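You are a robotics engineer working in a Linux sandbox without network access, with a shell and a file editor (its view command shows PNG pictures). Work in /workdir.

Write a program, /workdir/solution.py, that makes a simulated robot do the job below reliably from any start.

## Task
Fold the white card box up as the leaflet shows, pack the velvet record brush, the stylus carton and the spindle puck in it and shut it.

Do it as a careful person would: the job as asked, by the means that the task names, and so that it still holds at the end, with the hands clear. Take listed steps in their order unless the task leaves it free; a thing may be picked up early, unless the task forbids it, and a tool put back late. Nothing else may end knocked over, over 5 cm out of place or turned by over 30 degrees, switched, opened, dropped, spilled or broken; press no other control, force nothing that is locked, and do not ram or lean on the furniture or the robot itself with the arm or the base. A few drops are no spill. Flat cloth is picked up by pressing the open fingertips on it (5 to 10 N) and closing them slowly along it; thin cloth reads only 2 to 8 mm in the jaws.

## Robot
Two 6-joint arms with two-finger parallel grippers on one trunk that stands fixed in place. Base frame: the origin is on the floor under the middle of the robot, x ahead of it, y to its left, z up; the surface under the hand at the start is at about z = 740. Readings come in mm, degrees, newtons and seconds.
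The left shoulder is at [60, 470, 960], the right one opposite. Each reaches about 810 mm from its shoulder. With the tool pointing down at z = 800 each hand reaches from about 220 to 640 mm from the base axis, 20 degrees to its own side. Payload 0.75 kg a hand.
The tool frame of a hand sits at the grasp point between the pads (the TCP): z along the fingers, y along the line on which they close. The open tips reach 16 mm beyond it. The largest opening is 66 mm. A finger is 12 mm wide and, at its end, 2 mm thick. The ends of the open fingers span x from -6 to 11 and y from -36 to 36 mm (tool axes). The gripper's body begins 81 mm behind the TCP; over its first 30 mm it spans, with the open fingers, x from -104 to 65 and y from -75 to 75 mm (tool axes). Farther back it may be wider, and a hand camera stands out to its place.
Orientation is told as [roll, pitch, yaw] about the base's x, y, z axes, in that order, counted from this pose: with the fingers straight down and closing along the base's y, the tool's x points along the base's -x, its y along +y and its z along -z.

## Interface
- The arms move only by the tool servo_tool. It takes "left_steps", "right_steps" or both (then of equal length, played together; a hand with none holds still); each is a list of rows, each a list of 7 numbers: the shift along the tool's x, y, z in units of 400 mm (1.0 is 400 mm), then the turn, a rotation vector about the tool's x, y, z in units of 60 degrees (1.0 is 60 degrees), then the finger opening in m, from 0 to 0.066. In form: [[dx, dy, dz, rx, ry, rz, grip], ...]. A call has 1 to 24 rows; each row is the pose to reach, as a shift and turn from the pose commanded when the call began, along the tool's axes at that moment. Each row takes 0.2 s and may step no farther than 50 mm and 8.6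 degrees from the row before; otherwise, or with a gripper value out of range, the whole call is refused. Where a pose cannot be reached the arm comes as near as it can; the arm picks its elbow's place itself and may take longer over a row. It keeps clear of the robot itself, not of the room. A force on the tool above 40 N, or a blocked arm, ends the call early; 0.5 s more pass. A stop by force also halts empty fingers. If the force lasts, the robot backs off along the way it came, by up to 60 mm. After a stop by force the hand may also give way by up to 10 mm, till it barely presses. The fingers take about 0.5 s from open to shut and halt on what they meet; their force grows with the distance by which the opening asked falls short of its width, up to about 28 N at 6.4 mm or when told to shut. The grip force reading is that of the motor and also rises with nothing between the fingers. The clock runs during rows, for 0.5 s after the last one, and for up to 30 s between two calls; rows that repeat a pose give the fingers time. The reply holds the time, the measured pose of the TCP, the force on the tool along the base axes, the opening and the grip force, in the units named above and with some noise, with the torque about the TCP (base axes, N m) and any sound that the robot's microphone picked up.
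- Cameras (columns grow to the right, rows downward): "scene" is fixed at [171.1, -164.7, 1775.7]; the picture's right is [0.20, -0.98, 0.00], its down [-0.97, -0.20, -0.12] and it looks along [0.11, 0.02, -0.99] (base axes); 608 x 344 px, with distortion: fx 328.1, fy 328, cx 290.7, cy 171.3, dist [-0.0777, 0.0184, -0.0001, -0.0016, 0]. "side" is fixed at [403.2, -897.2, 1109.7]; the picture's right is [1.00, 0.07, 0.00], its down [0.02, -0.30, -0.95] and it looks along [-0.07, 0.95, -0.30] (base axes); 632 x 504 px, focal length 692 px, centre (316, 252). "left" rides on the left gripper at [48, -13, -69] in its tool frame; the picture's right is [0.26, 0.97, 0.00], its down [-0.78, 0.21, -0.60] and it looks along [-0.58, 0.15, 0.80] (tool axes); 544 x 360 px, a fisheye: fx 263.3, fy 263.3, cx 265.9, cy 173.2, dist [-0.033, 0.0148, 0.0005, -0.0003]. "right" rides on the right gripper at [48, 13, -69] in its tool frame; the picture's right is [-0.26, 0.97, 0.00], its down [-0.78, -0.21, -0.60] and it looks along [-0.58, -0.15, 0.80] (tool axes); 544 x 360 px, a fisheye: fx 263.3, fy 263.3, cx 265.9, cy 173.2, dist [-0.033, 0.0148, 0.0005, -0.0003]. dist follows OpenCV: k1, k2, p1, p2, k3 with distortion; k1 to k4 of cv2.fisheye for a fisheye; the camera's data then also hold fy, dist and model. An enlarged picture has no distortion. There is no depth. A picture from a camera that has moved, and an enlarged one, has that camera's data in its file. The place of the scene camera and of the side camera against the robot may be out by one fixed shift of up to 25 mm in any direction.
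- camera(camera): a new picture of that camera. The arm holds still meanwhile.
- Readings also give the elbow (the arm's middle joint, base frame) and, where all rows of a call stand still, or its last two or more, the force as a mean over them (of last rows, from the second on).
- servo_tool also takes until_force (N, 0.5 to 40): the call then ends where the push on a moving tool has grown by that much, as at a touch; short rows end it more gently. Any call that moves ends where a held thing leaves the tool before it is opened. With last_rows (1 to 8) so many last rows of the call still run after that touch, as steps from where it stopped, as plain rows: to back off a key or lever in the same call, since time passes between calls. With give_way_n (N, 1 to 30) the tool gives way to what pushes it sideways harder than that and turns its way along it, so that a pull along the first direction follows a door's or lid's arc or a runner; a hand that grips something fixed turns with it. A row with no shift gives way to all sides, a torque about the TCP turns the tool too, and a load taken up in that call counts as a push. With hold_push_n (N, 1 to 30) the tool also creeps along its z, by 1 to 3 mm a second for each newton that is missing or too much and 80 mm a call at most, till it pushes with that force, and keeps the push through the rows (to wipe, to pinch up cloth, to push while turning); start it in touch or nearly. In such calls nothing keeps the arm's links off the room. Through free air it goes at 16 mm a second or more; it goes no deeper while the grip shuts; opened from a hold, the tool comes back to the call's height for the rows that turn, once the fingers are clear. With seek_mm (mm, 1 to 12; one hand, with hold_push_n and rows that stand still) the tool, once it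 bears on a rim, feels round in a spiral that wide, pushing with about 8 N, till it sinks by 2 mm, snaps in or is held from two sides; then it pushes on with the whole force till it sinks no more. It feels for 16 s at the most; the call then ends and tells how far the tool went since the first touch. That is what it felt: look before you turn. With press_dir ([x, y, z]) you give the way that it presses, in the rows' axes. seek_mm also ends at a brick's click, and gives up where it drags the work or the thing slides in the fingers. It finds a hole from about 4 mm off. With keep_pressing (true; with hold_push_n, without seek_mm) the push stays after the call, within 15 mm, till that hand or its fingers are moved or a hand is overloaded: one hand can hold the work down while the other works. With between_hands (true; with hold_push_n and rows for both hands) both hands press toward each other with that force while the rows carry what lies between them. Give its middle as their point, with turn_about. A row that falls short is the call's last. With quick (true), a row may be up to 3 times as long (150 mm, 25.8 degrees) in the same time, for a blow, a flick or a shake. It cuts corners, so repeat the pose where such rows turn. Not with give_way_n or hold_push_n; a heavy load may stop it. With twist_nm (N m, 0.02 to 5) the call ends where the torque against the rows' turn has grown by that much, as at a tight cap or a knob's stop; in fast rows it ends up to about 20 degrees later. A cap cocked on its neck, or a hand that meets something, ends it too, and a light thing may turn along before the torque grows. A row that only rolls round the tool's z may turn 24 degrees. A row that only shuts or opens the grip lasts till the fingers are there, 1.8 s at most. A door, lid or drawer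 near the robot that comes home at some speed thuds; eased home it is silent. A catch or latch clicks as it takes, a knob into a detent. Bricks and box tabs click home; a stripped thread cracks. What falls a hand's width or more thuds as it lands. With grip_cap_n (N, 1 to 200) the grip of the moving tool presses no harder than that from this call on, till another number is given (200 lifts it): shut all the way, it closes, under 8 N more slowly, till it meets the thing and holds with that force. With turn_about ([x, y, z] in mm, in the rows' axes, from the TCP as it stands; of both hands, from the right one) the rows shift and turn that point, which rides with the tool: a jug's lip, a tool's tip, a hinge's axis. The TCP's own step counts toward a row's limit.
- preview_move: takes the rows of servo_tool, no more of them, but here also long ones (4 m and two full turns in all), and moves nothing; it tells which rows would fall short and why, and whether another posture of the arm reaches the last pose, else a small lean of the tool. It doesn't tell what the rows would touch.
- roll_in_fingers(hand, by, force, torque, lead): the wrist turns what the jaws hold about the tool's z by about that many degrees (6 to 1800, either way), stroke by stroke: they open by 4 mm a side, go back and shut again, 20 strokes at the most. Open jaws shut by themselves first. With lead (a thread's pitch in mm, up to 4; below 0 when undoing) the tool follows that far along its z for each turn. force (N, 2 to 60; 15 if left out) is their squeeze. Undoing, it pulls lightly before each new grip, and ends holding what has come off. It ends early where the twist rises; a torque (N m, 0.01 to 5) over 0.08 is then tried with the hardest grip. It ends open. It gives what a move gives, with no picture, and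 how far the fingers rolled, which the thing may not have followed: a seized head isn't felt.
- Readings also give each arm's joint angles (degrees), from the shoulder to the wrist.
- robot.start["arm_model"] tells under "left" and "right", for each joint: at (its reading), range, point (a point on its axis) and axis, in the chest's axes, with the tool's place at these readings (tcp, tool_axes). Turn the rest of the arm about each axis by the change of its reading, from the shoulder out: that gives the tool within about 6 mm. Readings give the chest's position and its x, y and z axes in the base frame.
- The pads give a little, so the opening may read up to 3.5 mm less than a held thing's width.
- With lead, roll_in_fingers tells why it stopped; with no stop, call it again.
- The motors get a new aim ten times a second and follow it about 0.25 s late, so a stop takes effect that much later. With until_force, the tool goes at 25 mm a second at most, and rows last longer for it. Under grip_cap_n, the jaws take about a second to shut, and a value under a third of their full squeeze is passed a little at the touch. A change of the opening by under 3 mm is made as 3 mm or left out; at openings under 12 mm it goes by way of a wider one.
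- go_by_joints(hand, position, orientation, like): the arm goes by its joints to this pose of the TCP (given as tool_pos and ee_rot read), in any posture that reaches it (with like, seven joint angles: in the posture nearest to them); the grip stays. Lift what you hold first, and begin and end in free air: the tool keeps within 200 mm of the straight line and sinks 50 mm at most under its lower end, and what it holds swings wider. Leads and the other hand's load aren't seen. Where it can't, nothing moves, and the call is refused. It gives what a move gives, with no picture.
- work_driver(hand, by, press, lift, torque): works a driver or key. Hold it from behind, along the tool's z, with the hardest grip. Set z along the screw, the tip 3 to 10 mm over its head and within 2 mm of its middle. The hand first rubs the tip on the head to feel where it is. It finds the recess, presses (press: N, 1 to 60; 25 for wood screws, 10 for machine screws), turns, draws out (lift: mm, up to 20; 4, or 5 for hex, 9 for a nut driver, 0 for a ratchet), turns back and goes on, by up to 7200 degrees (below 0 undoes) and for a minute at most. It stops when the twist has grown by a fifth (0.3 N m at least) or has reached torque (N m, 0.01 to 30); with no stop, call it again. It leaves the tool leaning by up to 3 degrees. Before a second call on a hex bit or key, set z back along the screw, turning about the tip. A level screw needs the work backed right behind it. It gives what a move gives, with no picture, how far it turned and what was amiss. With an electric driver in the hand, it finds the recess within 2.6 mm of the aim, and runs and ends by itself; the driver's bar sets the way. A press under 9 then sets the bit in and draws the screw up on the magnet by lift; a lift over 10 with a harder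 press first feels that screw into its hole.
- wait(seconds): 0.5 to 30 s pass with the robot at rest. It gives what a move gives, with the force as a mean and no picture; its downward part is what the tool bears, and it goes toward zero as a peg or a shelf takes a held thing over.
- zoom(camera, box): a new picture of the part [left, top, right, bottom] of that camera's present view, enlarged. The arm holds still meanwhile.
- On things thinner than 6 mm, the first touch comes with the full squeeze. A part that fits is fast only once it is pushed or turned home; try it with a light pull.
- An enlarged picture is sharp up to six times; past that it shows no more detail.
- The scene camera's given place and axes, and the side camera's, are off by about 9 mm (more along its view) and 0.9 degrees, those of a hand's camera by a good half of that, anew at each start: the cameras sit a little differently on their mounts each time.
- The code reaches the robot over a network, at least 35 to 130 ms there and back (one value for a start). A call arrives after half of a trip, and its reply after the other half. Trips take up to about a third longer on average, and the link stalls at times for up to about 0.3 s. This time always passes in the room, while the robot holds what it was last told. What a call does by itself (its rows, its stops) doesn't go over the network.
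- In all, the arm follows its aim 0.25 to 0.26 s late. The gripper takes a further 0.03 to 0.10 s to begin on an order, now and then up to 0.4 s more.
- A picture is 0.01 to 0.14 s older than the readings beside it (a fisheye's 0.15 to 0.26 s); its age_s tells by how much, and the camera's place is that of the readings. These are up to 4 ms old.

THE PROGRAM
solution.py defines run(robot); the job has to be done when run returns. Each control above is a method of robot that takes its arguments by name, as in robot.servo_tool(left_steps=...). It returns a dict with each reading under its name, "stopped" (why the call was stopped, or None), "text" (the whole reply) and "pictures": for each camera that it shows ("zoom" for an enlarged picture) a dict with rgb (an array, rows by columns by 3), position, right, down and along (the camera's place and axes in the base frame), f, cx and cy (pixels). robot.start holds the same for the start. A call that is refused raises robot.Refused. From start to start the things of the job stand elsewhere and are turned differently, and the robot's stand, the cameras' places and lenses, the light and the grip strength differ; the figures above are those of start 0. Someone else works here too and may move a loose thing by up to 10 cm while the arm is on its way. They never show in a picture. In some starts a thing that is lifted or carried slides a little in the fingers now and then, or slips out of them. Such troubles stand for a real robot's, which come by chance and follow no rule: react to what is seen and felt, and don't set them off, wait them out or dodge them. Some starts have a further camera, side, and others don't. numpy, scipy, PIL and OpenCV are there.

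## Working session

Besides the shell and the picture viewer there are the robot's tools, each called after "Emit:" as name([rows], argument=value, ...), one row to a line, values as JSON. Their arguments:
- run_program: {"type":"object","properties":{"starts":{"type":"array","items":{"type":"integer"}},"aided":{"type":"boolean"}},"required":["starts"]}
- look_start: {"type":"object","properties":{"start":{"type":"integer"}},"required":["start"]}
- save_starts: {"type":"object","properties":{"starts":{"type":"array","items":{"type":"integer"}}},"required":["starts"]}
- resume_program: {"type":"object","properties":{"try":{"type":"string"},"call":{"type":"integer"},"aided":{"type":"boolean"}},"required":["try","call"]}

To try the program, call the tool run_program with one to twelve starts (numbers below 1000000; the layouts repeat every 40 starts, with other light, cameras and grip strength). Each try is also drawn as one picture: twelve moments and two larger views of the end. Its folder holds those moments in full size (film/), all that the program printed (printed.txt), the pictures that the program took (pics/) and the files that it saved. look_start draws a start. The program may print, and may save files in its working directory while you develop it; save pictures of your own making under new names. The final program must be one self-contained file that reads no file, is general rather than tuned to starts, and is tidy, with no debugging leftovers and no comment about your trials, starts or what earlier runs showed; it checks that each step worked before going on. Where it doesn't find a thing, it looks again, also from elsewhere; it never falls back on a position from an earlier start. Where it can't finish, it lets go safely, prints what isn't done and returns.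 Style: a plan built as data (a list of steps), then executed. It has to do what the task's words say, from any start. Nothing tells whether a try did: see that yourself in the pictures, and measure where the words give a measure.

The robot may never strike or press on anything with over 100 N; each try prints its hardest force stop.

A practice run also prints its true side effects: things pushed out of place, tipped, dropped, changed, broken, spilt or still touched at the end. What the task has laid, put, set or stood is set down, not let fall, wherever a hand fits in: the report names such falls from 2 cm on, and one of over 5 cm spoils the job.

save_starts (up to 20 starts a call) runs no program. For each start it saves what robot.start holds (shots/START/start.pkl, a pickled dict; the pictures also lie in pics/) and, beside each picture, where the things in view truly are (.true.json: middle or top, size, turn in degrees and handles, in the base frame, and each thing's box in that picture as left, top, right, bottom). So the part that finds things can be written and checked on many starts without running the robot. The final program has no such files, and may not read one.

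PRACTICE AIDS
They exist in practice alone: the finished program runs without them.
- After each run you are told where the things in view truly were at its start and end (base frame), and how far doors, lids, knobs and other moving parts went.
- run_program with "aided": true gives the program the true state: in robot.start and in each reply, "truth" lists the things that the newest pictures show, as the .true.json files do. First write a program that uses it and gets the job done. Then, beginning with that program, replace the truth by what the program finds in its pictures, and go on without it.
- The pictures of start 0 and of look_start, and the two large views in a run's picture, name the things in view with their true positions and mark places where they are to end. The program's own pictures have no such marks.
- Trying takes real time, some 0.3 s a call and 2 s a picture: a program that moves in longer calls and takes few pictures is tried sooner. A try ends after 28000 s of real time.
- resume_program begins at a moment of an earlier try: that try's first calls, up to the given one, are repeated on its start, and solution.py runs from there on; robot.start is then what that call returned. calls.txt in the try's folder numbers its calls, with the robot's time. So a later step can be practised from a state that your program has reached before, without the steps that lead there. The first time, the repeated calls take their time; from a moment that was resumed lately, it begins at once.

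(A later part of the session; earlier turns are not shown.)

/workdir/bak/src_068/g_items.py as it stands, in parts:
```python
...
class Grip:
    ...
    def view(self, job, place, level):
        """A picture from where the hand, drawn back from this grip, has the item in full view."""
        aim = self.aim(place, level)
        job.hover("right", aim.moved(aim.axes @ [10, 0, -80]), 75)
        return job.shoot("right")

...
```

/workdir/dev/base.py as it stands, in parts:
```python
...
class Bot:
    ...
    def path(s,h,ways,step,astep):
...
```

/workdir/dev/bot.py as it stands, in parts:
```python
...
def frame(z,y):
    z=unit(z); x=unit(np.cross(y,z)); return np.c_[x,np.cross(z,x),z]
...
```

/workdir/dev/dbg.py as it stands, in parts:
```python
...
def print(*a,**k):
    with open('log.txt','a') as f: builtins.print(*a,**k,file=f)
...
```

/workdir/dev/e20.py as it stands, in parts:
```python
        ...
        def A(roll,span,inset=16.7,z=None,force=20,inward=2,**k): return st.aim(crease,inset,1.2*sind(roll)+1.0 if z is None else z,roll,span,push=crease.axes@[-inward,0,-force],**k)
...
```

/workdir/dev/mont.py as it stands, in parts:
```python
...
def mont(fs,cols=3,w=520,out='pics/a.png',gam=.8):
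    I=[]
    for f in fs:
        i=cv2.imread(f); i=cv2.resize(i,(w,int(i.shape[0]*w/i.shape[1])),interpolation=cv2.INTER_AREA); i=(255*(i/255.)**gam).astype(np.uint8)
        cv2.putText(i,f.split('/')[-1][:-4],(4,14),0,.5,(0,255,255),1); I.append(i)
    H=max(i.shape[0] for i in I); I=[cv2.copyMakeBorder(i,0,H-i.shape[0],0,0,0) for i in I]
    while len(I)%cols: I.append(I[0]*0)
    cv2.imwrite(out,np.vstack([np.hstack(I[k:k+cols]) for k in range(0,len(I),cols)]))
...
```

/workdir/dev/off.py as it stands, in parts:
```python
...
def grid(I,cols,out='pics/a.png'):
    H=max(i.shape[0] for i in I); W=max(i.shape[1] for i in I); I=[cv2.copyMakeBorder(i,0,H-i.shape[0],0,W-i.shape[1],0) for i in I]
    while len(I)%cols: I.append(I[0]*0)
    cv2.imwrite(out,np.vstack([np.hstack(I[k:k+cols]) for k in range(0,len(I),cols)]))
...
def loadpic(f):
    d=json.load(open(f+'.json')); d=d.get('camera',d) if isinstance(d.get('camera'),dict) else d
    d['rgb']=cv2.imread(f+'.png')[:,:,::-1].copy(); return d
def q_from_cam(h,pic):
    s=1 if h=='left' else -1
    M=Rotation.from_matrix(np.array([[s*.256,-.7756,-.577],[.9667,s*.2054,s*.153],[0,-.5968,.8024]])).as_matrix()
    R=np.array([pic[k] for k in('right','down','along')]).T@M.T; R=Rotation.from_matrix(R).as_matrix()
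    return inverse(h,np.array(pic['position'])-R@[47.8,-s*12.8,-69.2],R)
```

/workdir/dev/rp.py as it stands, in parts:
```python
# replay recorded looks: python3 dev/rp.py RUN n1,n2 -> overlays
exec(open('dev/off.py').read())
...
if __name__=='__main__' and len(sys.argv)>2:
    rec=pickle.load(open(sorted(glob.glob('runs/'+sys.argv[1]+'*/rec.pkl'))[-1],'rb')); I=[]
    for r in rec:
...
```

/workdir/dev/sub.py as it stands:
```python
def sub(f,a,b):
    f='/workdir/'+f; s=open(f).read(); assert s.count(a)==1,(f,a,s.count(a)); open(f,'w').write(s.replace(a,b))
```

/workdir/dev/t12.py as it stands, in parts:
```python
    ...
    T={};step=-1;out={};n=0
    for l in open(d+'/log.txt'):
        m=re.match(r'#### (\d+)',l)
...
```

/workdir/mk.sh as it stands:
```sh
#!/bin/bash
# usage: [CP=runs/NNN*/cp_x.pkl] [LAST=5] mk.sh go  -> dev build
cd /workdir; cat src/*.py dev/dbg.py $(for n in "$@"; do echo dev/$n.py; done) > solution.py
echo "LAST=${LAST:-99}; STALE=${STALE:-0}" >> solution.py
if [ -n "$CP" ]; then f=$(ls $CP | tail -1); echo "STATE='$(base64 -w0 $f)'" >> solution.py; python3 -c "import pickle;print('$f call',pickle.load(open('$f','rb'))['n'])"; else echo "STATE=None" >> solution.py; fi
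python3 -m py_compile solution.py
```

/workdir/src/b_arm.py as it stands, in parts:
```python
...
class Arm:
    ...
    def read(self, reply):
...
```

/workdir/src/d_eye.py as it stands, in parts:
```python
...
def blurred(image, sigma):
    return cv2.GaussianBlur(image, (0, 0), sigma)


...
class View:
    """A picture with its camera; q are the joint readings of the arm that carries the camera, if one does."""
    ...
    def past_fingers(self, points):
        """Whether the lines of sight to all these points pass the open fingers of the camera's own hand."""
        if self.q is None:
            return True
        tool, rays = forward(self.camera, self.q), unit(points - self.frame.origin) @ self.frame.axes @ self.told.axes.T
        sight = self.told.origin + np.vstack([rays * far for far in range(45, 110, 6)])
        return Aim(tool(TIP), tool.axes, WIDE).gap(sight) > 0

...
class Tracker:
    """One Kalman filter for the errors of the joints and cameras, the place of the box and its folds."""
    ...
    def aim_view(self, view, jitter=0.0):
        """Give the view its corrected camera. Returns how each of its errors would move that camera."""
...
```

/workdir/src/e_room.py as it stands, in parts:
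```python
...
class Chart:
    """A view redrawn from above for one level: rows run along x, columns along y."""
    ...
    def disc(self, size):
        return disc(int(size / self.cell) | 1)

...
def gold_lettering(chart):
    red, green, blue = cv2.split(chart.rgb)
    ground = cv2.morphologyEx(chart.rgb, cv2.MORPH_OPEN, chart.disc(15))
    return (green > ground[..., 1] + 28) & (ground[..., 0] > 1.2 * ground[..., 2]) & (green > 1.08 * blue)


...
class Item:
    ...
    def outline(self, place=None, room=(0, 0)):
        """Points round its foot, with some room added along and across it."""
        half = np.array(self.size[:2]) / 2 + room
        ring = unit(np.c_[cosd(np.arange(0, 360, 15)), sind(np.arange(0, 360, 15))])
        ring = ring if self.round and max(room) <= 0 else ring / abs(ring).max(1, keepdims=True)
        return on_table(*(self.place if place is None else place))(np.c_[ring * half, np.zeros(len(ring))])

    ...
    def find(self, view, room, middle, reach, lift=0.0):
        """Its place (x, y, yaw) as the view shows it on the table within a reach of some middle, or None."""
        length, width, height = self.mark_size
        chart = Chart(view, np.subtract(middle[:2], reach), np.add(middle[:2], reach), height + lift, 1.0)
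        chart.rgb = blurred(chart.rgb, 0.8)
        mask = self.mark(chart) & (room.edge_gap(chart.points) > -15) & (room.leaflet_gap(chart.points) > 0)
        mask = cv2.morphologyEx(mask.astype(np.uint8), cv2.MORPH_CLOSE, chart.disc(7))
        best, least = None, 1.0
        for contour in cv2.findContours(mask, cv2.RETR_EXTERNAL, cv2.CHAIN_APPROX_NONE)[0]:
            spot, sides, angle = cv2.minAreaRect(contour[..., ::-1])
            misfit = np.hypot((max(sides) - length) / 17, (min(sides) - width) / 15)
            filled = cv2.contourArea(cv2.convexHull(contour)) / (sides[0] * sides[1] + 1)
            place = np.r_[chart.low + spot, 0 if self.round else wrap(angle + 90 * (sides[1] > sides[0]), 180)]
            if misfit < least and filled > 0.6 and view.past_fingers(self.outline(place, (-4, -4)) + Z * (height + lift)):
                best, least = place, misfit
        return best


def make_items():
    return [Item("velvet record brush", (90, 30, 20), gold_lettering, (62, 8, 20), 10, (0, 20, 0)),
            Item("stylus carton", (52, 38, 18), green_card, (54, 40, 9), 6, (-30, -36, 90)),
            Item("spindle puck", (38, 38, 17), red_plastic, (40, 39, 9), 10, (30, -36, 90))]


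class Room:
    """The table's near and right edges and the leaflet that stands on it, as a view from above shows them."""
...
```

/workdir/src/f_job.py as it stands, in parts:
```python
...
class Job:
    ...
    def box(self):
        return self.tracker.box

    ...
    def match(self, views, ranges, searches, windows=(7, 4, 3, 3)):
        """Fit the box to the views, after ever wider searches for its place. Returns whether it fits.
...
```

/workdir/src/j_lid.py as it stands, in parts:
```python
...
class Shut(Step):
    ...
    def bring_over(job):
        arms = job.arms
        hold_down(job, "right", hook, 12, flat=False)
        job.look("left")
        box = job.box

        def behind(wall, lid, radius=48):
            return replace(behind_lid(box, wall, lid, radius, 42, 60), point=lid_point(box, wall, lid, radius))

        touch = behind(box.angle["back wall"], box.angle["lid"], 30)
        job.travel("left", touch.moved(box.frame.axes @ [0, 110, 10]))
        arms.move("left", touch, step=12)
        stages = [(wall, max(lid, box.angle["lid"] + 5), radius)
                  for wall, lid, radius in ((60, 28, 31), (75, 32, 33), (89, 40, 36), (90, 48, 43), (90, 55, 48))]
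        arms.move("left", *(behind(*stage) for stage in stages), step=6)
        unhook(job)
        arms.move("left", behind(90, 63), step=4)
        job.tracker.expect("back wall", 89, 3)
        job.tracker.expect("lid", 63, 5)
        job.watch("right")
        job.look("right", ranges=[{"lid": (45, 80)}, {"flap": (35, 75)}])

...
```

```bash
cd /workdir && python3 - <<'EOF'
import sys; sys.path.insert(0,'dev')
from sub import sub
sub('src/j_lid.py','''ranges=[{"lid": (45, 80)}, {"flap": (35, 75)}])''','''ranges=[{"lid": (45, 80)}])''')
EOF
ls runs/069_start5/pics | grep png | sed -n 14,34p | tr '\n' ' '; cat dev/t5.py | head -30; ls dev
```

```text
056_right.png 063_right.png 067_right.png 071_right.png 075_scene.png 078_right.png 090_right.png 093_right.png 100_right.png 104_left.png 105_right.png 110_scene.png 113_right.png 122_right.png 125_right.png 138_right.png 141_left.png 142_right.png 152_left.png 153_right.png 157_left.png exec(open('dev/off.py').read()); sys.path.insert(0,'dev'); from lay import layout
I=[]
for s in range(20):
    S=pickle.load(open(f'shots/{s}/start.pkl','rb')); v=View('scene',S['pictures']['scene']); L=layout(s); b=L['white card box']
    T=Tracker(); T.expect('place',[*b['centre'][:2],b['yaw']],(1,1,.5))
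    T.fit([v],(20,12,7,4,3,3)); T.aim_view(v); t=time.time(); room=Room(v,T.box); o=f'{s} near {room.near} right {room.right} '
    im=np.clip(room.chart.rgb[:,:,::-1],0,255).astype(np.uint8).copy(); im=(255*(im/255.)**.7).astype(np.uint8)
    im[abs(room.gap)<3.1]=(0,0,255); im[int((room.near-150)/3)]=(0,255,0); im[:,int((room.right+600)/3)]=(0,255,0)
    for it in make_items():
        p=it.find(v,(180,room.right),(720,250)); c=L[it.name]
        o+=f"{it.name[:4]} {None if p is None else np.r_[p[:2]-c['centre'][:2],wrap(p[2]-c['yaw'],180)].round()} "
        if p is not None: cv2.polylines(im,[((it.outline(p)[:,:2]-room.chart.low)/3)[:,::-1].astype(np.int32)],True,(255,0,0))
    print(o,round(time.time()-t,1),L.get('box leaflet',{}).get('tilt')); I.append(cv2.resize(im[::-1,::-1],None,fx=.92,fy=.92))
grid(I,5)
an1.py
an2.py
an3.py
an4.py
an5.py
an7.py
an8.py
an9.py
base.py
bot.py
bot2.py
dbg.py
e1.py
e10.py
e11.py
e12.py
e13.py
e14.py
e15.py
e16.py
e2.py
e20.py
e21.py
e3.py
e4.py
e5.py
e6.py
e7.py
e8.py
e9.py
flat.py
go.py
kin.py
lay.py
lidsim.py
mont.py
off.py
rect.py
rp.py
sk.py
sm.py
split.py
sub.py
t1.py
t10.py
t11.py
t12.py
t13.py
t14.py
t2.py
t3.py
t4.py
t5.py
t6.py
t7.py
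t8.py
t9.py
x1.py
x2.py
x3.py
```

```bash
cd /workdir && python3 -c "
import sys; sys.path.insert(0,'dev')
from mont import mont
mont(['runs/069_start5/pics/%s_right.png'%k for k in ('093','100','113','122')],2,800,gam=1)"
```

```text
(no output)
```

View /workdir/pics/a.png

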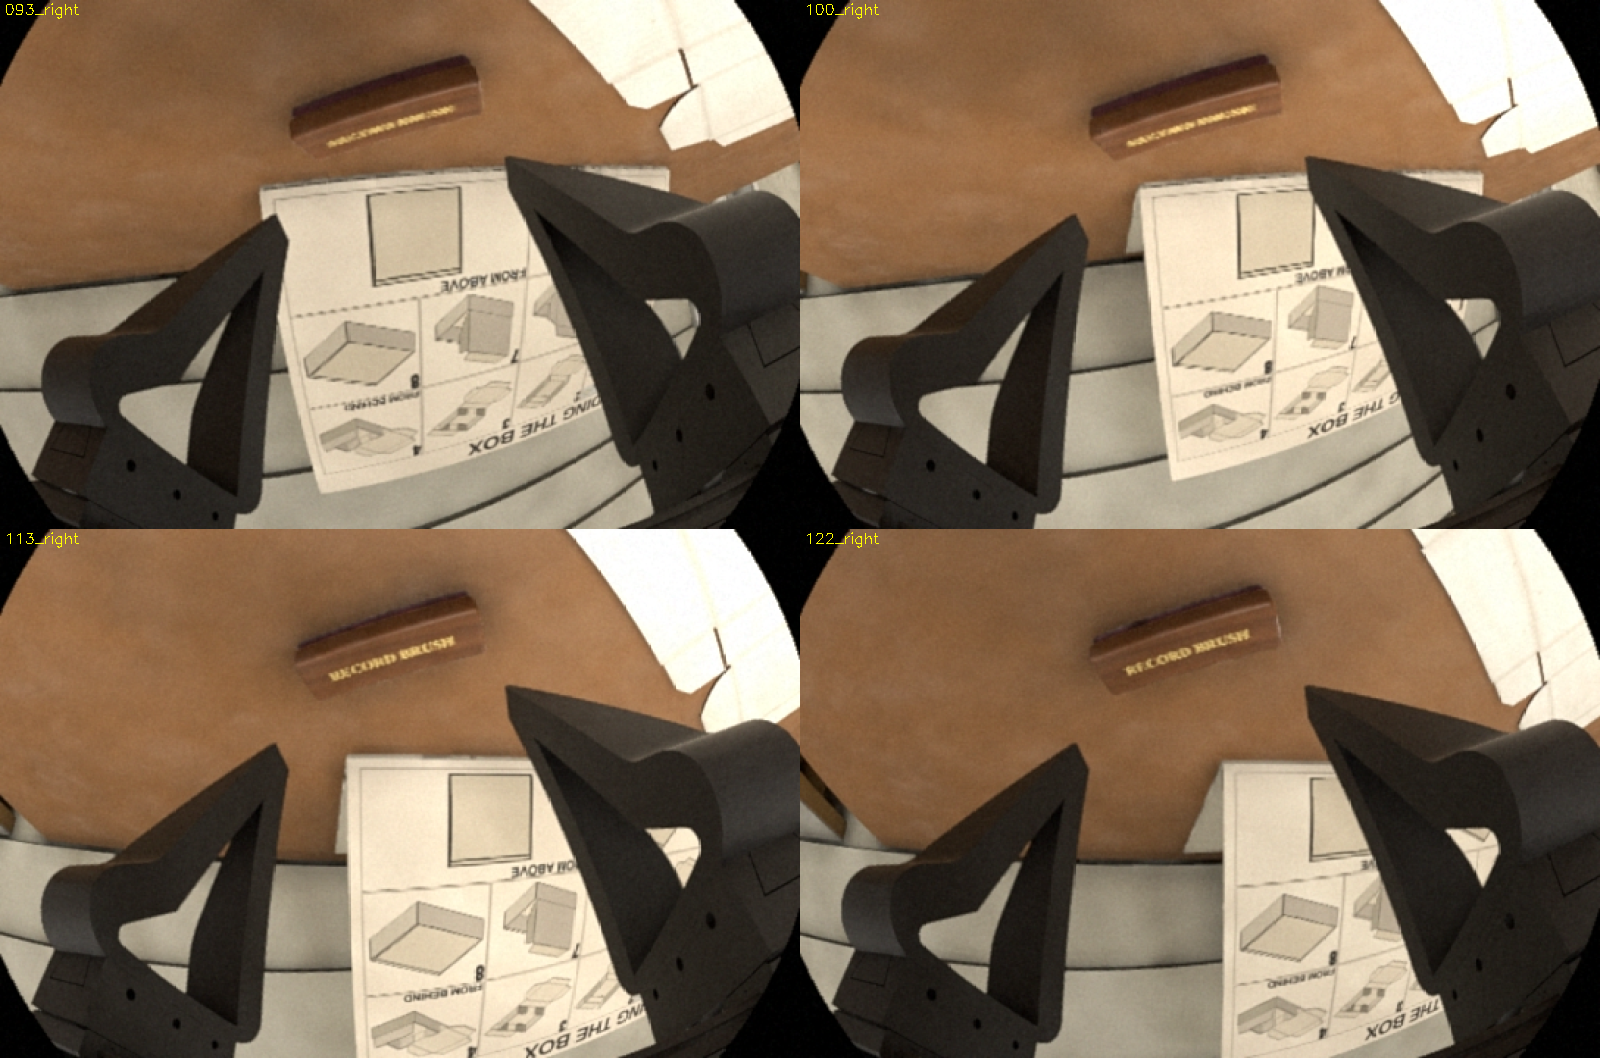

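```bash
cd /workdir && cat > dev/t15.py <<'EOF'
# replay all logged item sightings of whole runs
import sys; A=sys.argv[1:]; sys.argv=sys.argv[:1]
exec(open('dev/rp.py').read())
import re,os
for d in sorted(glob.glob('runs/'+A[0])):
    if not os.path.exists(d+'/rec.pkl'): continue
    rec=pickle.load(open(d+'/rec.pkl','rb'))
    if not rec or rec[0]['n']>10: continue
    calls=[int(l.split()[0]) for l in open(d+'/calls.txt') if l.split()[-1]=='camera']
    pics=[f[:-4] for f in sorted(glob.glob(d+'/pics/*.png'),key=lambda f:int(f.split('/')[-1].split('_')[0])) if '/000_' not in f]
    pic=dict(zip(calls,pics))
    def tracker(n):
        r=next((r for r in rec if r['n']>n),rec[-1]); T=Tracker(); T.state=r['state'].copy(); return T
    r=[r for r in rec if r['views'][0][0]=='scene'][1]; T=tracker(r['n']); v=View(*r['views'][0]); T.aim_view(v); room=Room(v,T.box)
    out=[]
    for l in open(d+'/log.txt'):
        m=re.match(r'\+ (\d+) (\S+) (\w) (\w+) (.*)',l)
        if not m or m[4]!=A[1]: continue
        n=int(m[1]); nums=[float(x) for x in re.findall(r'-?\d+\.\d*',m[5])]
        if len(nums)<7: out.append(f'{n}:unseen'); continue
        true=np.array(nums[:3])-nums[4:7]; p=loadpic(pic[n]); cam=pic[n].split('_')[-1]
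        v=View(cam,p,q_from_cam(cam,p) if cam!='scene' else None); tracker(n).aim_view(v)
        it=next(i for i in make_items() if i.name.endswith(A[1]))
        e=[it.find(v,room,*a,nums[3]) for a in ([((440,-170),340)] if cam=='scene' else [(true,70),(true,170)])]
        out.append(f'{n}{cam[0]}:'+'/'.join('None' if x is None else '%.0f'%np.linalg.norm(x[:2]-true[:2]) for x in e))
    print(d[5:],*out)
EOF
python3 dev/t15.py '06*' brush
python3 - <<'EOF'
import sys; sys.path.insert(0,'dev')
from sub import sub
sub('src/e_room.py','''    return (green > ground[..., 1] + 28) & (ground[..., 0] > 1.2 * ground[..., 2]) & (green > 1.08 * blue)
''','''    paper = cv2.dilate(cv2.erode(chart.pale, chart.disc(5)), chart.disc(19)) > 0.55
    return (green > ground[..., 1] + 28) & (ground[..., 0] > 1.2 * ground[..., 2]) & (green > 1.08 * blue) & ~paper
''')
EOF
echo; python3 dev/t15.py '06*' brush
```

```text
062_start1 49s:4 67s:3 82r:2/2 92r:3/3 577r:3/3 589r:3/3
062_start3 49s:8 77s:9 80:unseen 80:unseen 83s:8 86:unseen 86:unseen 89s:9 92:unseen 92:unseen 95s:8 98:unseen 98:unseen 101s:9 110s:9 113:unseen 113:unseen 116s:9 119:unseen 119:unseen 122s:9 125:unseen 125:unseen 128s:9 131:unseen 131:unseen 134s:9 143s:9 146:unseen 146:unseen 149s:9 152:unseen 152:unseen 155s:9 158:unseen 158:unseen 161s:9 164:unseen 164:unseen 167s:9
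062_start6 51s:9 54r:9/9 64r:9/9 521r:10/10 533r:9/9
063_start0 46s:1
063_start2 59s:6 74r:5/5 84r:8/8
063_start3 49s:8 77r:11/11 87r:12/12
063_start4 48s:1 491r:1/1 503r:1/1
063_start5 53s:7 75s:7 84s:7 93s:7 102s:7 111s:7
063_start7 44s:9 60r:10/10 70r:7/7 501r:8/8 514r:8/8
069_start0 46s:1
069_start2 46s:6 63s:6 79r:5/5 90r:11/11
069_start5 53s:8 68r:8/8 74r:7/7 83s:8 86r:8/8 94r:7/7 96r:7/7 108r:7/7 605r:5/5 617r:5/5

062_start1 49s:4 67s:3 82r:2/2 92r:3/3 577r:3/3 589r:3/3
062_start3 49s:8 77s:9 80:unseen 80:unseen 83s:8 86:unseen 86:unseen 89s:9 92:unseen 92:unseen 95s:8 98:unseen 98:unseen 101s:9 110s:9 113:unseen 113:unseen 116s:9 119:unseen 119:unseen 122s:9 125:unseen 125:unseen 128s:9 131:unseen 131:unseen 134s:9 143s:9 146:unseen 146:unseen 149s:9 152:unseen 152:unseen 155s:9 158:unseen 158:unseen 161s:9 164:unseen 164:unseen 167s:9
062_start6 51s:9 54r:9/9 64r:9/9 521r:10/10 533r:9/9
063_start0 46s:1
063_start2 59s:6 74r:5/5 84r:8/8
063_start3 49s:8 77r:11/11 87r:12/12
063_start4 48s:1 491r:1/1 503r:1/1
063_start5 53s:7 75s:7 84s:7 93s:7 102s:7 111s:7
063_start7 44s:9 60r:10/10 70r:7/7 501r:8/8 514r:None/None
069_start0 46s:1
069_start2 46s:6 63s:6 79r:5/5 90r:11/11
069_start5 53s:8 68r:8/8 74r:7/7 83s:8 86r:8/8 94r:7/7 96r:7/7 108r:7/7 605r:5/5 617r:5/5
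```

```bash
cd /workdir && cat > dev/t16.py <<'EOF'
import sys; sys.argv=['x','none','brush']
exec(open('dev/t15.py').read())
I=[]
for d,n,mid,lift in (('runs/063_start7',514,None,3),('runs/069_start5',74,(603,-90),0)):
    rec=pickle.load(open(d+'/rec.pkl','rb'))
    calls=[int(l.split()[0]) for l in open(d+'/calls.txt') if l.split()[-1]=='camera']
    pics=[f[:-4] for f in sorted(glob.glob(d+'/pics/*.png'),key=lambda f:int(f.split('/')[-1].split('_')[0])) if '/000_' not in f]
    p=loadpic(dict(zip(calls,pics))[n]); r=next(r for r in rec if r['n']>n); T=Tracker(); T.state=r['state'].copy()
    v=View('right',p,q_from_cam('right',p)); T.aim_view(v); mid=mid or T.box.frame(0,20,0)[:2]
    c=Chart(v,np.subtract(mid,80),np.add(mid,80),20+lift,1.0); c.rgb=blurred(c.rgb,.8)
    big=lambda a:cv2.resize(a.astype(np.uint8),None,fx=2.5,fy=2.5,interpolation=0)
    g=lambda a:big(np.dstack([np.clip(a*255,0,255)]*3))
    I+=[big(np.clip(c.rgb[...,::-1],0,255)),g(c.pale),g(gold_lettering(c)*1.)]
grid(I,3)
EOF
python3 dev/t16.py
```

```text
(no output)
```

View /workdir/pics/a.png

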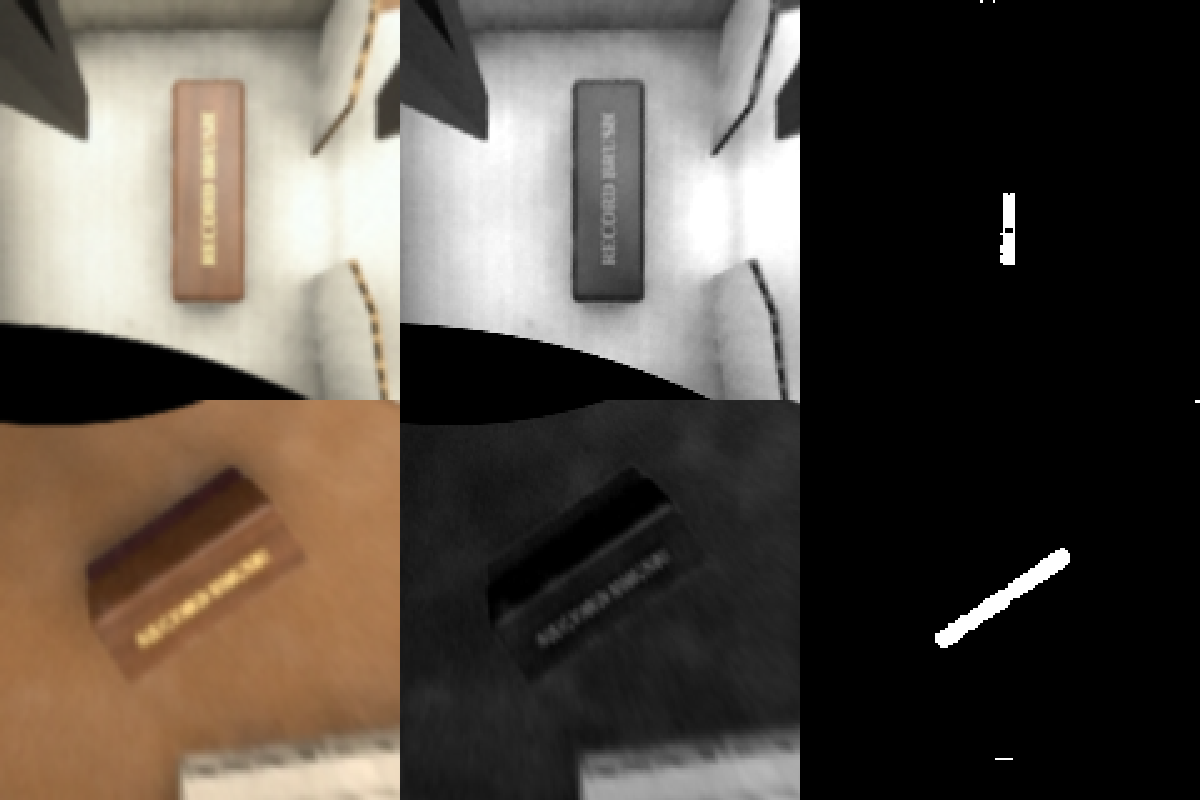

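```bash
cd /workdir && python3 - <<'EOF'
import sys; sys.path.insert(0,'dev')
from sub import sub
f='src/e_room.py'
sub(f,'''    paper = cv2.dilate(cv2.erode(chart.pale, chart.disc(5)), chart.disc(19)) > 0.55
    return (green > ground[..., 1] + 28) & (ground[..., 0] > 1.2 * ground[..., 2]) & (green > 1.08 * blue) & ~paper
''','''    return (green > ground[..., 1] + 28) & (ground[..., 0] > 1.2 * ground[..., 2]) & (green > 1.08 * blue)
''')
sub(f,'''            if misfit < least and filled > 0.6 and view.past_fingers(self.outline(place, (-4, -4)) + Z * (height + lift)):
''','''            whole = abs(contour - reach).max() < reach - 8 and view.past_fingers(self.outline(place, (-4, -4)) + Z * (height + lift))
            if misfit < least and filled > 0.6 and whole:
''')
EOF
for k in brush carton puck; do python3 dev/t15.py '06[3-9]*' $k; done; grep -n "340\|, 200)\|, 60," src/g_items.py
```

```text
063_start0 46s:1
063_start2 59s:6 74r:5/5 84r:8/8
063_start3 49s:8 77r:11/11 87r:12/12
063_start4 48s:1 491r:1/1 503r:1/1
063_start5 53s:7 75s:7 84s:7 93s:7 102s:7 111s:7
063_start7 44s:9 60r:10/10 70r:7/7 501r:8/8 514r:8/8
069_start0 46s:1
069_start2 46s:6 63s:6 79r:5/5 90r:11/11
069_start5 53s:8 68r:8/8 74r:7/7 83s:8 86r:8/8 94r:7/7 96r:7/7 108r:7/7 605r:5/5 617r:5/5
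063_start0 46s:0 48r:2/2 58r:2/2
063_start2 59s:8 62r:9/9 72r:12/12
063_start3 49s:6 52r:10/10 62r:10/10 233r:12/12 243r:11/11
063_start4 48s:2 511r:3/3 522r:4/4
063_start5 53s:8 75s:7 84s:7 93s:7 102s:7 111s:7
063_start7 44s:8 47r:8/8 57r:7/7 522r:6/6 534r:6/6 546r:7/7 558r:7/7 570r:6/6 582r:7/7 594r:6/6 606r:7/7 618r:7/7 630r:6/6 642r:6/6 654r:6/6
069_start0 46s:0 48r:2/2 58r:1/1
069_start2 46s:8 49r:9/9 63s:7 66r:9/9 76r:9/9
069_start5 53s:8 83s:7 300r:6/6 310r:6/6 623r:6/6 635r:4/4
063_start0 46s:4 61r:1/1 71r:0/0
063_start2 59s:9
063_start3 49s:4 64r:6/6 74r:7/7
063_start4 48s:1 50r:0/0 60r:0/0 530r:1/1 542r:1/1
063_start5 53s:8 56r:6/6 66r:6/6 75s:8 84s:8 93s:8 102s:8 111s:8
063_start7 44s:5
069_start0 46s:4 61r:1/1 71r:1/1
069_start2 46s:9 63s:8
069_start5 53s:8 56r:6/6 66r:6/6 83s:9 642r:6/6 654r:6/6
12:        notice(job, item, view, (440, -170), 340)
22:        finer = item.find(view, job.room, place, 60, item.level)
39:            notice(job, item, job.shoot("right"), (x, y), 200)
```

```bash
cd /workdir && sed -i 's/notice(job, item, view, (440, -170), 340)/notice(job, item, view, (440, -170), 380)/' src/g_items.py && ./mk.sh go
```

```text
(no output)
```

Emit:
run_program(starts=[0,2,9,12], aided=true)

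```text
start 0: the program ran to its end; ended at 1485 s after 681 calls; force stops 0; side effects: none; picture: runs/078_start0/film.png
truly, at the start (base frame, mm): white card box middle [299.0, -28.0, 741.0], turned 4.0 degrees; velvet record brush middle [555.0, -328.0, 750.0], turned -96.0 degrees; white card box inside top [299.0, -26.0, 743.0], turned 4.0 degrees; stylus carton middle [414.0, -326.0, 749.0], turned -95.0 degrees; spindle puck middle [236.0, -306.0, 748.0], turned -141.0 degrees; white card box right side middle [412.0, -21.0, 741.0], turned to -0.0 degrees (shut 90.0, open 0.0); white card box back wall middle [292.0, 80.0, 741.0], turned to -0.0 degrees (shut 90.0, open 0.0); white card box right back ear middle [405.0, 86.0, 741.0], turned to 0.0 degrees (shut 90.0, open 0.0); white card box right front ear middle [419.0, -128.0, 741.0], turned to -0.0 degrees (shut 90.0, open 0.0); white card box front wall middle [306.0, -136.0, 741.0], turned to -0.0 degrees (shut 90.0, open 0.0); white card box left side middle [186.0, -35.0, 741.0], turned to -0.0 degrees (shut 90.0, open 0.0); white card box wall top middle [308.0, -166.0, 741.0], turned to -0.0 degrees (shut 90.0, open 0.0); white card box left back ear middle [180.0, 72.0, 741.0], turned to 0.0 degrees (shut 90.0, open 0.0); white card box lid middle [286.0, 183.0, 741.0], turned to 0.0 degrees (shut 90.0, open 0.0); white card box right lid wing middle [388.0, 193.0, 741.0], turned to 0.0 degrees (shut 90.0, open 0.0); white card box inner wall middle [310.0, -195.0, 741.0], turned to -0.0 degrees (shut 90.0, open 0.0)
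truly, at the end (base frame, mm): white card box middle [397.0, -16.0, 741.0], turned -2.0 degrees; velvet record brush middle [400.0, 0.0, 753.0], turned -1.0 degrees; white card box inside top [397.0, -14.0, 743.0], turned -2.0 degrees; stylus carton middle [368.0, -53.0, 752.0], turned -91.0 degrees; spindle puck middle [427.0, -44.0, 752.0], turned -83.0 degrees; white card box wall top middle [395.0, -94.0, 795.0], turned to 81.0 degrees (shut 90.0, open 0.0); white card box left front ear middle [338.0, -92.0, 768.0], turned to 89.6 degrees (shut 90.0, open 0.0); white card box front wall middle [395.0, -98.0, 768.0], turned to 89.5 degrees (shut 90.0, open 0.0); white card box inner wall middle [395.0, -91.0, 769.0], turned to 98.1 degrees (shut 90.0, open 0.0); white card box lid flap middle [395.0, -86.0, 773.0], turned to 87.6 degrees (shut 90.0, open 0.0); white card box right front ear middle [452.0, -96.0, 768.0], turned to 89.6 degrees (shut 90.0, open 0.0); white card box left back ear middle [343.0, 64.0, 768.0], turned to 89.5 degrees (shut 90.0, open 0.0); white card box back wall middle [400.0, 67.0, 768.0], turned to 87.6 degrees (shut 90.0, open 0.0)
truly, parts that move: white card box right side turns from 90 (shut) to 0 (open) degrees: -0 at the start, -0 to 157.3 on the way, 90 at the end; white card box back wall turns from 90 (shut) to 0 (open) degrees: -0 at the start, -1.5 to 90.6 on the way, 87.6 at the end; white card box right back ear turns from 90 (shut) to 0 (open) degrees: 0 at the start, -68.5 to 167.3 on the way, 89.5 at the end; white card box right front ear turns from 90 (shut) to 0 (open) degrees: -0 at the start, -68.6 to 159.9 on the way, 89.6 at the end; white card box front wall turns from 90 (shut) to 0 (open) degrees: -0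 at the start, -0.1 to 90.5 on the way, 89.5 at the end; white card box left side turns from 90 (shut) to 0 (open) degrees: -0 at the start, -0 to 149.4 on the way, 89.9 at the end; white card box wall top turns from 90 (shut) to 0 (open) degrees: -0 at the start, -0.1 to 97.5 on the way, 81 at the end; white card box left back ear turns from 90 (shut) to 0 (open) degrees: 0 at the start, -39.1 to 167.5 on the way, 89.5 at the end

start 2: the program ran to its end; ended at 1511 s after 682 calls; force stops 0; side effects: none; picture: runs/078_start2/film.png
truly, at the start (base frame, mm): white card box middle [474.0, 157.0, 741.0], turned -9.0 degrees; velvet record brush middle [285.0, -23.0, 750.0], turned -102.0 degrees; white card box inside top [475.0, 159.0, 743.0], turned -9.0 degrees; stylus carton middle [426.0, -140.0, 749.0], turned 38.0 degrees; spindle puck middle [349.0, -321.0, 748.0], turned -148.0 degrees; white card box inner wall middle [447.0, -8.0, 741.0], turned to -0.0 degrees (shut 90.0, open 0.0); white card box wall top middle [452.0, 21.0, 741.0], turned to -0.0 degrees (shut 90.0, open 0.0); white card box left front ear middle [345.0, 70.0, 741.0], turned to -0.0 degrees (shut 90.0, open 0.0); white card box left side middle [363.0, 176.0, 741.0], turned to -0.0 degrees (shut 90.0, open 0.0); white card box front wall middle [456.0, 50.0, 741.0], turned to -0.0 degrees (shut 90.0, open 0.0); white card box left back ear middle [381.0, 282.0, 741.0], turned to 0.0 degrees (shut 90.0, open 0.0); white card box right front ear middle [568.0, 32.0, 741.0], turned to -0.0 degrees (shut 90.0, open 0.0); white card box back wall middle [492.0, 264.0, 741.0], turned to -0.0 degrees (shut 90.0, open 0.0); white card box left lid wing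 middle [409.0, 386.0, 741.0], turned to 0.0 degrees (shut 90.0, open 0.0); white card box right side middle [586.0, 138.0, 741.0], turned to -0.0 degrees (shut 90.0, open 0.0); white card box lid middle [509.0, 366.0, 741.0], turned to 0.0 degrees (shut 90.0, open 0.0)
truly, at the end (base frame, mm): white card box middle [403.0, -13.0, 741.0], turned -3.0 degrees; velvet record brush middle [389.0, 4.0, 753.0], turned -2.0 degrees; white card box inside top [403.0, -11.0, 743.0], turned -3.0 degrees; stylus carton middle [370.0, -50.0, 752.0], turned 87.0 degrees; spindle puck middle [431.0, -52.0, 751.0], turned -59.0 degrees; white card box wall top middle [400.0, -91.0, 795.0], turned to 84.2 degrees (shut 90.0, open 0.0); white card box left front ear middle [342.0, -89.0, 768.0], turned to 89.6 degrees (shut 90.0, open 0.0); white card box front wall middle [399.0, -95.0, 768.0], turned to 89.5 degrees (shut 90.0, open 0.0); white card box inner wall middle [400.0, -88.0, 769.0], turned to 95.0 degrees (shut 90.0, open 0.0); patching spool middle [346.0, -790.0, 767.0], turned -90.0 degrees; white card box lid flap middle [400.0, -83.0, 773.0], turned to 87.4 degrees (shut 90.0, open 0.0); white card box left back ear middle [350.0, 68.0, 768.0], turned to 89.5 degrees (shut 90.0, open 0.0); white card box back wall middle [407.0, 70.0, 768.0], turned to 87.6 degrees (shut 90.0, open 0.0); white card box right front ear middle [457.0, -94.0, 768.0], turned to 89.6 degrees (shut 90.0, open 0.0); notions tin middle [476.0, -770.0, 757.0], turned -90.0 degrees
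truly, parts that move: white card box inner wall turns from 90 (shut) to 0 (open) degrees: -0 at the start, -0 to 109.6 on the way, 95 at the end; white card box wall top turns from 90 (shut) to 0 (open) degrees: -0 at the start, -0.1 to 97.1 on the way, 84.2 at the end; white card box left front ear turns from 90 (shut) to 0 (open) degrees: -0 at the start, -58.4 to 158.5 on the way, 89.6 at the end; white card box left side turns from 90 (shut) to 0 (open) degrees: -0 at the start, -0 to 154.8 on the way, 90 at the end; white card box front wall turns from 90 (shut) to 0 (open) degrees: -0 at the start, -0.1 to 90.5 on the way, 89.5 at the end; white card box left back ear turns from 90 (shut) to 0 (open) degrees: 0 at the start, -58.4 to 168.1 on the way, 89.5 at the end; white card box right front ear turns from 90 (shut) to 0 (open) degrees: -0 at the start, -69.4 to 160.5 on the way, 89.6 at the end; white card box back wall turns from 90 (shut) to 0 (open) degrees: -0 at the start, -1.9 to 90.6 on the way, 87.6 at the end

start 9: the program ran to its end; ended at 1355 s after 531 calls; force stops 0; side effects: none; picture: runs/078_start9/film.png
truly, at the start (base frame, mm): white card box middle [270.0, 11.0, 741.0], turned -1.0 degrees; velvet record brush middle [241.0, -269.0, 750.0], turned 113.0 degrees; white card box inside top [270.0, 13.0, 743.0], turned -1.0 degrees; stylus carton middle [418.0, -183.0, 749.0], turned -77.0 degrees; spindle puck middle [356.0, -360.0, 748.0], turned -156.0 degrees; white card box front wall middle [268.0, -97.0, 741.0], turned to -0.0 degrees (shut 90.0, open 0.0); white card box right side middle [383.0, 10.0, 741.0], turned to -0.0 degrees (shut 90.0, open 0.0); white card box wall top middle [268.0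, -127.0, 741.0], turned to -0.0 degrees (shut 90.0, open 0.0); white card box right front ear middle [381.0, -98.0, 741.0], turned to -0.0 degrees (shut 90.0, open 0.0); white card box back wall middle [271.0, 119.0, 741.0], turned to -0.0 degrees (shut 90.0, open 0.0); white card box left side middle [156.0, 13.0, 741.0], turned to -0.0 degrees (shut 90.0, open 0.0); white card box inner wall middle [267.0, -156.0, 741.0], turned to -0.0 degrees (shut 90.0, open 0.0); white card box right back ear middle [384.0, 117.0, 741.0], turned to 0.0 degrees (shut 90.0, open 0.0); white card box left front ear middle [155.0, -95.0, 741.0], turned to -0.0 degrees (shut 90.0, open 0.0); white card box left back ear middle [158.0, 120.0, 741.0], turned to 0.0 degrees (shut 90.0, open 0.0); white card box lid middle [272.0, 222.0, 741.0], turned to 0.0 degrees (shut 90.0, open 0.0)
truly, at the end (base frame, mm): white card box middle [410.0, 6.0, 742.0], turned 0.0 degrees; velvet record brush middle [275.0, -363.0, 750.0], turned 89.0 degrees; white card box inside top [410.0, 8.0, 743.0], turned 0.0 degrees; stylus carton middle [514.0, -267.0, 749.0], turned -91.0 degrees; spindle puck middle [356.0, -360.0, 748.0], turned -156.0 degrees; white card box inner wall middle [410.0, -83.0, 796.0], turned to 79.8 degrees (shut 90.0, open 0.0); white card box right back ear middle [468.0, 83.0, 768.0], turned to 92.8 degrees (shut 90.0, open 0.0); white card box left back ear middle [353.0, 83.0, 768.0], turned to 92.8 degrees (shut 90.0, open 0.0); white card box back wall middle [411.0, 115.0, 741.0], turned to -0.0 degrees (shut 90.0, open 0.0); white card box wall top middle [410.0, -108.0, 787.0], turned to 34.2 degrees (shut 90.0, open 0.0); white card box front wall middle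 [410.0, -92.0, 763.0], turned to 52.2 degrees (shut 90.0, open 0.0); white card box right side middle [497.0, 6.0, 768.0], turned to 90.1 degrees (shut 90.0, open 0.0); white card box right front ear middle [467.0, -73.0, 768.0], turned to 88.0 degrees (shut 90.0, open 0.0); white card box left side middle [324.0, 6.0, 768.0], turned to 89.8 degrees (shut 90.0, open 0.0); white card box left front ear middle [353.0, -73.0, 768.0], turned to 88.5 degrees (shut 90.0, open 0.0); white card box lid middle [411.0, 218.0, 742.0], turned to 0.0 degrees (shut 90.0, open 0.0)
truly, parts that move: white card box front wall turns from 90 (shut) to 0 (open) degrees: -0 at the start, -0.1 to 90.6 on the way, 52.2 at the end; white card box right side turns from 90 (shut) to 0 (open) degrees: -0 at the start, -0 to 157.7 on the way, 90.1 at the end; white card box wall top turns from 90 (shut) to 0 (open) degrees: -0 at the start, -0.1 to 60.6 on the way, 34.2 at the end; white card box right front ear turns from 90 (shut) to 0 (open) degrees: -0 at the start, -69.8 to 159 on the way, 88 at the end; white card box back wall turns from 90 (shut) to 0 (open) degrees: -0 at the start, -0.2 to 0.1 on the way, -0 at the end; white card box left side turns from 90 (shut) to 0 (open) degrees: -0 at the start, -0 to 150.4 on the way, 89.8 at the end; white card box inner wall turns from 90 (shut) to 0 (open) degrees: -0 at the start, -0 to 149.8 on the way, 79.8 at the end; white card box right back ear turns from 90 (shut) to 0 (open) degrees: 0 at the start, -69.7 to 168.1 on the way, 92.8 at the end

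start 12: the program ran to its end; ended at 1588 s after 699 calls; force stops 0; side effects: none; picture: runs/078_start12/film.png
truly, at the start (base frame, mm): white card box middle [309.0, 153.0, 741.0], turned -18.0 degrees; velvet record brush middle [485.0, 9.0, 750.0], turned 16.0 degrees; white card box inside top [310.0, 154.0, 743.0], turned -18.0 degrees; stylus carton middle [310.0, -146.0, 749.0], turned -72.0 degrees; spindle puck middle [459.0, -60.0, 748.0], turned 5.0 degrees; white card box right front ear middle [384.0, 16.0, 741.0], turned to -0.0 degrees (shut 90.0, open 0.0); white card box inner wall middle [258.0, -7.0, 741.0], turned to -0.0 degrees (shut 90.0, open 0.0); white card box wall top middle [267.0, 21.0, 741.0], turned to -0.0 degrees (shut 90.0, open 0.0); white card box front wall middle [276.0, 50.0, 741.0], turned to -0.0 degrees (shut 90.0, open 0.0); white card box right side middle [417.0, 118.0, 741.0], turned to -0.0 degrees (shut 90.0, open 0.0); white card box back wall middle [342.0, 256.0, 741.0], turned to -0.0 degrees (shut 90.0, open 0.0); white card box left side middle [201.0, 187.0, 741.0], turned to -0.0 degrees (shut 90.0, open 0.0); white card box right back ear middle [450.0, 221.0, 741.0], turned to 0.0 degrees (shut 90.0, open 0.0); white card box left front ear middle [169.0, 85.0, 741.0], turned to -0.0 degrees (shut 90.0, open 0.0); white card box left back ear middle [234.0, 290.0, 741.0], turned to 0.0 degrees (shut 90.0, open 0.0); white card box lid middle [374.0, 354.0, 741.0], turned to 0.0 degrees (shut 90.0, open 0.0)
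truly, at the end (base frame, mm): white card box middle [404.0, -3.0, 741.0], turned 0.0 degrees; velvet record brush middle [384.0, 12.0, 753.0], turned 180.0 degrees; white card box inside top [404.0, -1.0, 743.0], turned 0.0 degrees; stylus carton middle [373.0, -35.0, 752.0], turned -90.0 degrees; spindle puck middle [432.0, -41.0, 751.0], turned -84.0 degrees; patching spool middle [346.0, -690.0, 767.0], turned -90.0 degrees; notions tin middle [476.0, -670.0, 757.0], turned -90.0 degrees; white card box wall top middle [404.0, -81.0, 795.0], turned to 88.1 degrees (shut 90.0, open 0.0); white card box left front ear middle [347.0, -81.0, 768.0], turned to 89.6 degrees (shut 90.0, open 0.0); white card box left back ear middle [348.0, 76.0, 768.0], turned to 89.5 degrees (shut 90.0, open 0.0); white card box front wall middle [404.0, -84.0, 768.0], turned to 89.5 degrees (shut 90.0, open 0.0); white card box back wall middle [405.0, 80.0, 768.0], turned to 87.6 degrees (shut 90.0, open 0.0); white card box inner wall middle [404.0, -77.0, 769.0], turned to 91.2 degrees (shut 90.0, open 0.0); box leaflet middle [660.0, 194.0, 873.0], turned -87.0 degrees; white card box lid flap middle [404.0, -73.0, 772.0], turned to 87.4 degrees (shut 90.0, open 0.0); white card box right front ear middle [461.0, -81.0, 768.0], turned to 89.6 degrees (shut 90.0, open 0.0)
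truly, parts that move: white card box right front ear turns from 90 (shut) to 0 (open) degrees: -0 at the start, -73.1 to 158.5 on the way, 89.6 at the end; white card box inner wall turns from 90 (shut) to 0 (open) degrees: -0 at the start, -0 to 110.9 on the way, 91.2 at the end; white card box wall top turns from 90 (shut) to 0 (open) degrees: -0 at the start, -0.1 to 97.9 on the way, 88.1 at the end; white card box front wall turns from 90 (shut) to 0 (open) degrees: -0 at the start, -0.1 to 90.5 on the way, 89.5 at the end; white card box right side turns from 90 (shut) to 0 (open) degrees: -0 at the start, -0 to 158.5 on the way, 90 at the end; white card box back wall turns from 90 (shut) to 0 (open) degrees: -0 at the start, -0.2 to 90.5 on the way, 87.6 at the end; white card box left side turns from 90 (shut) to 0 (open) degrees: -0 at the start, -0 to 152.6 on the way, 90.1 at the end; white card box right back ear turns from 90 (shut) to 0 (open) degrees: 0 at the start, -73.1 to 167.2 on the way, 89.5 at the end
```

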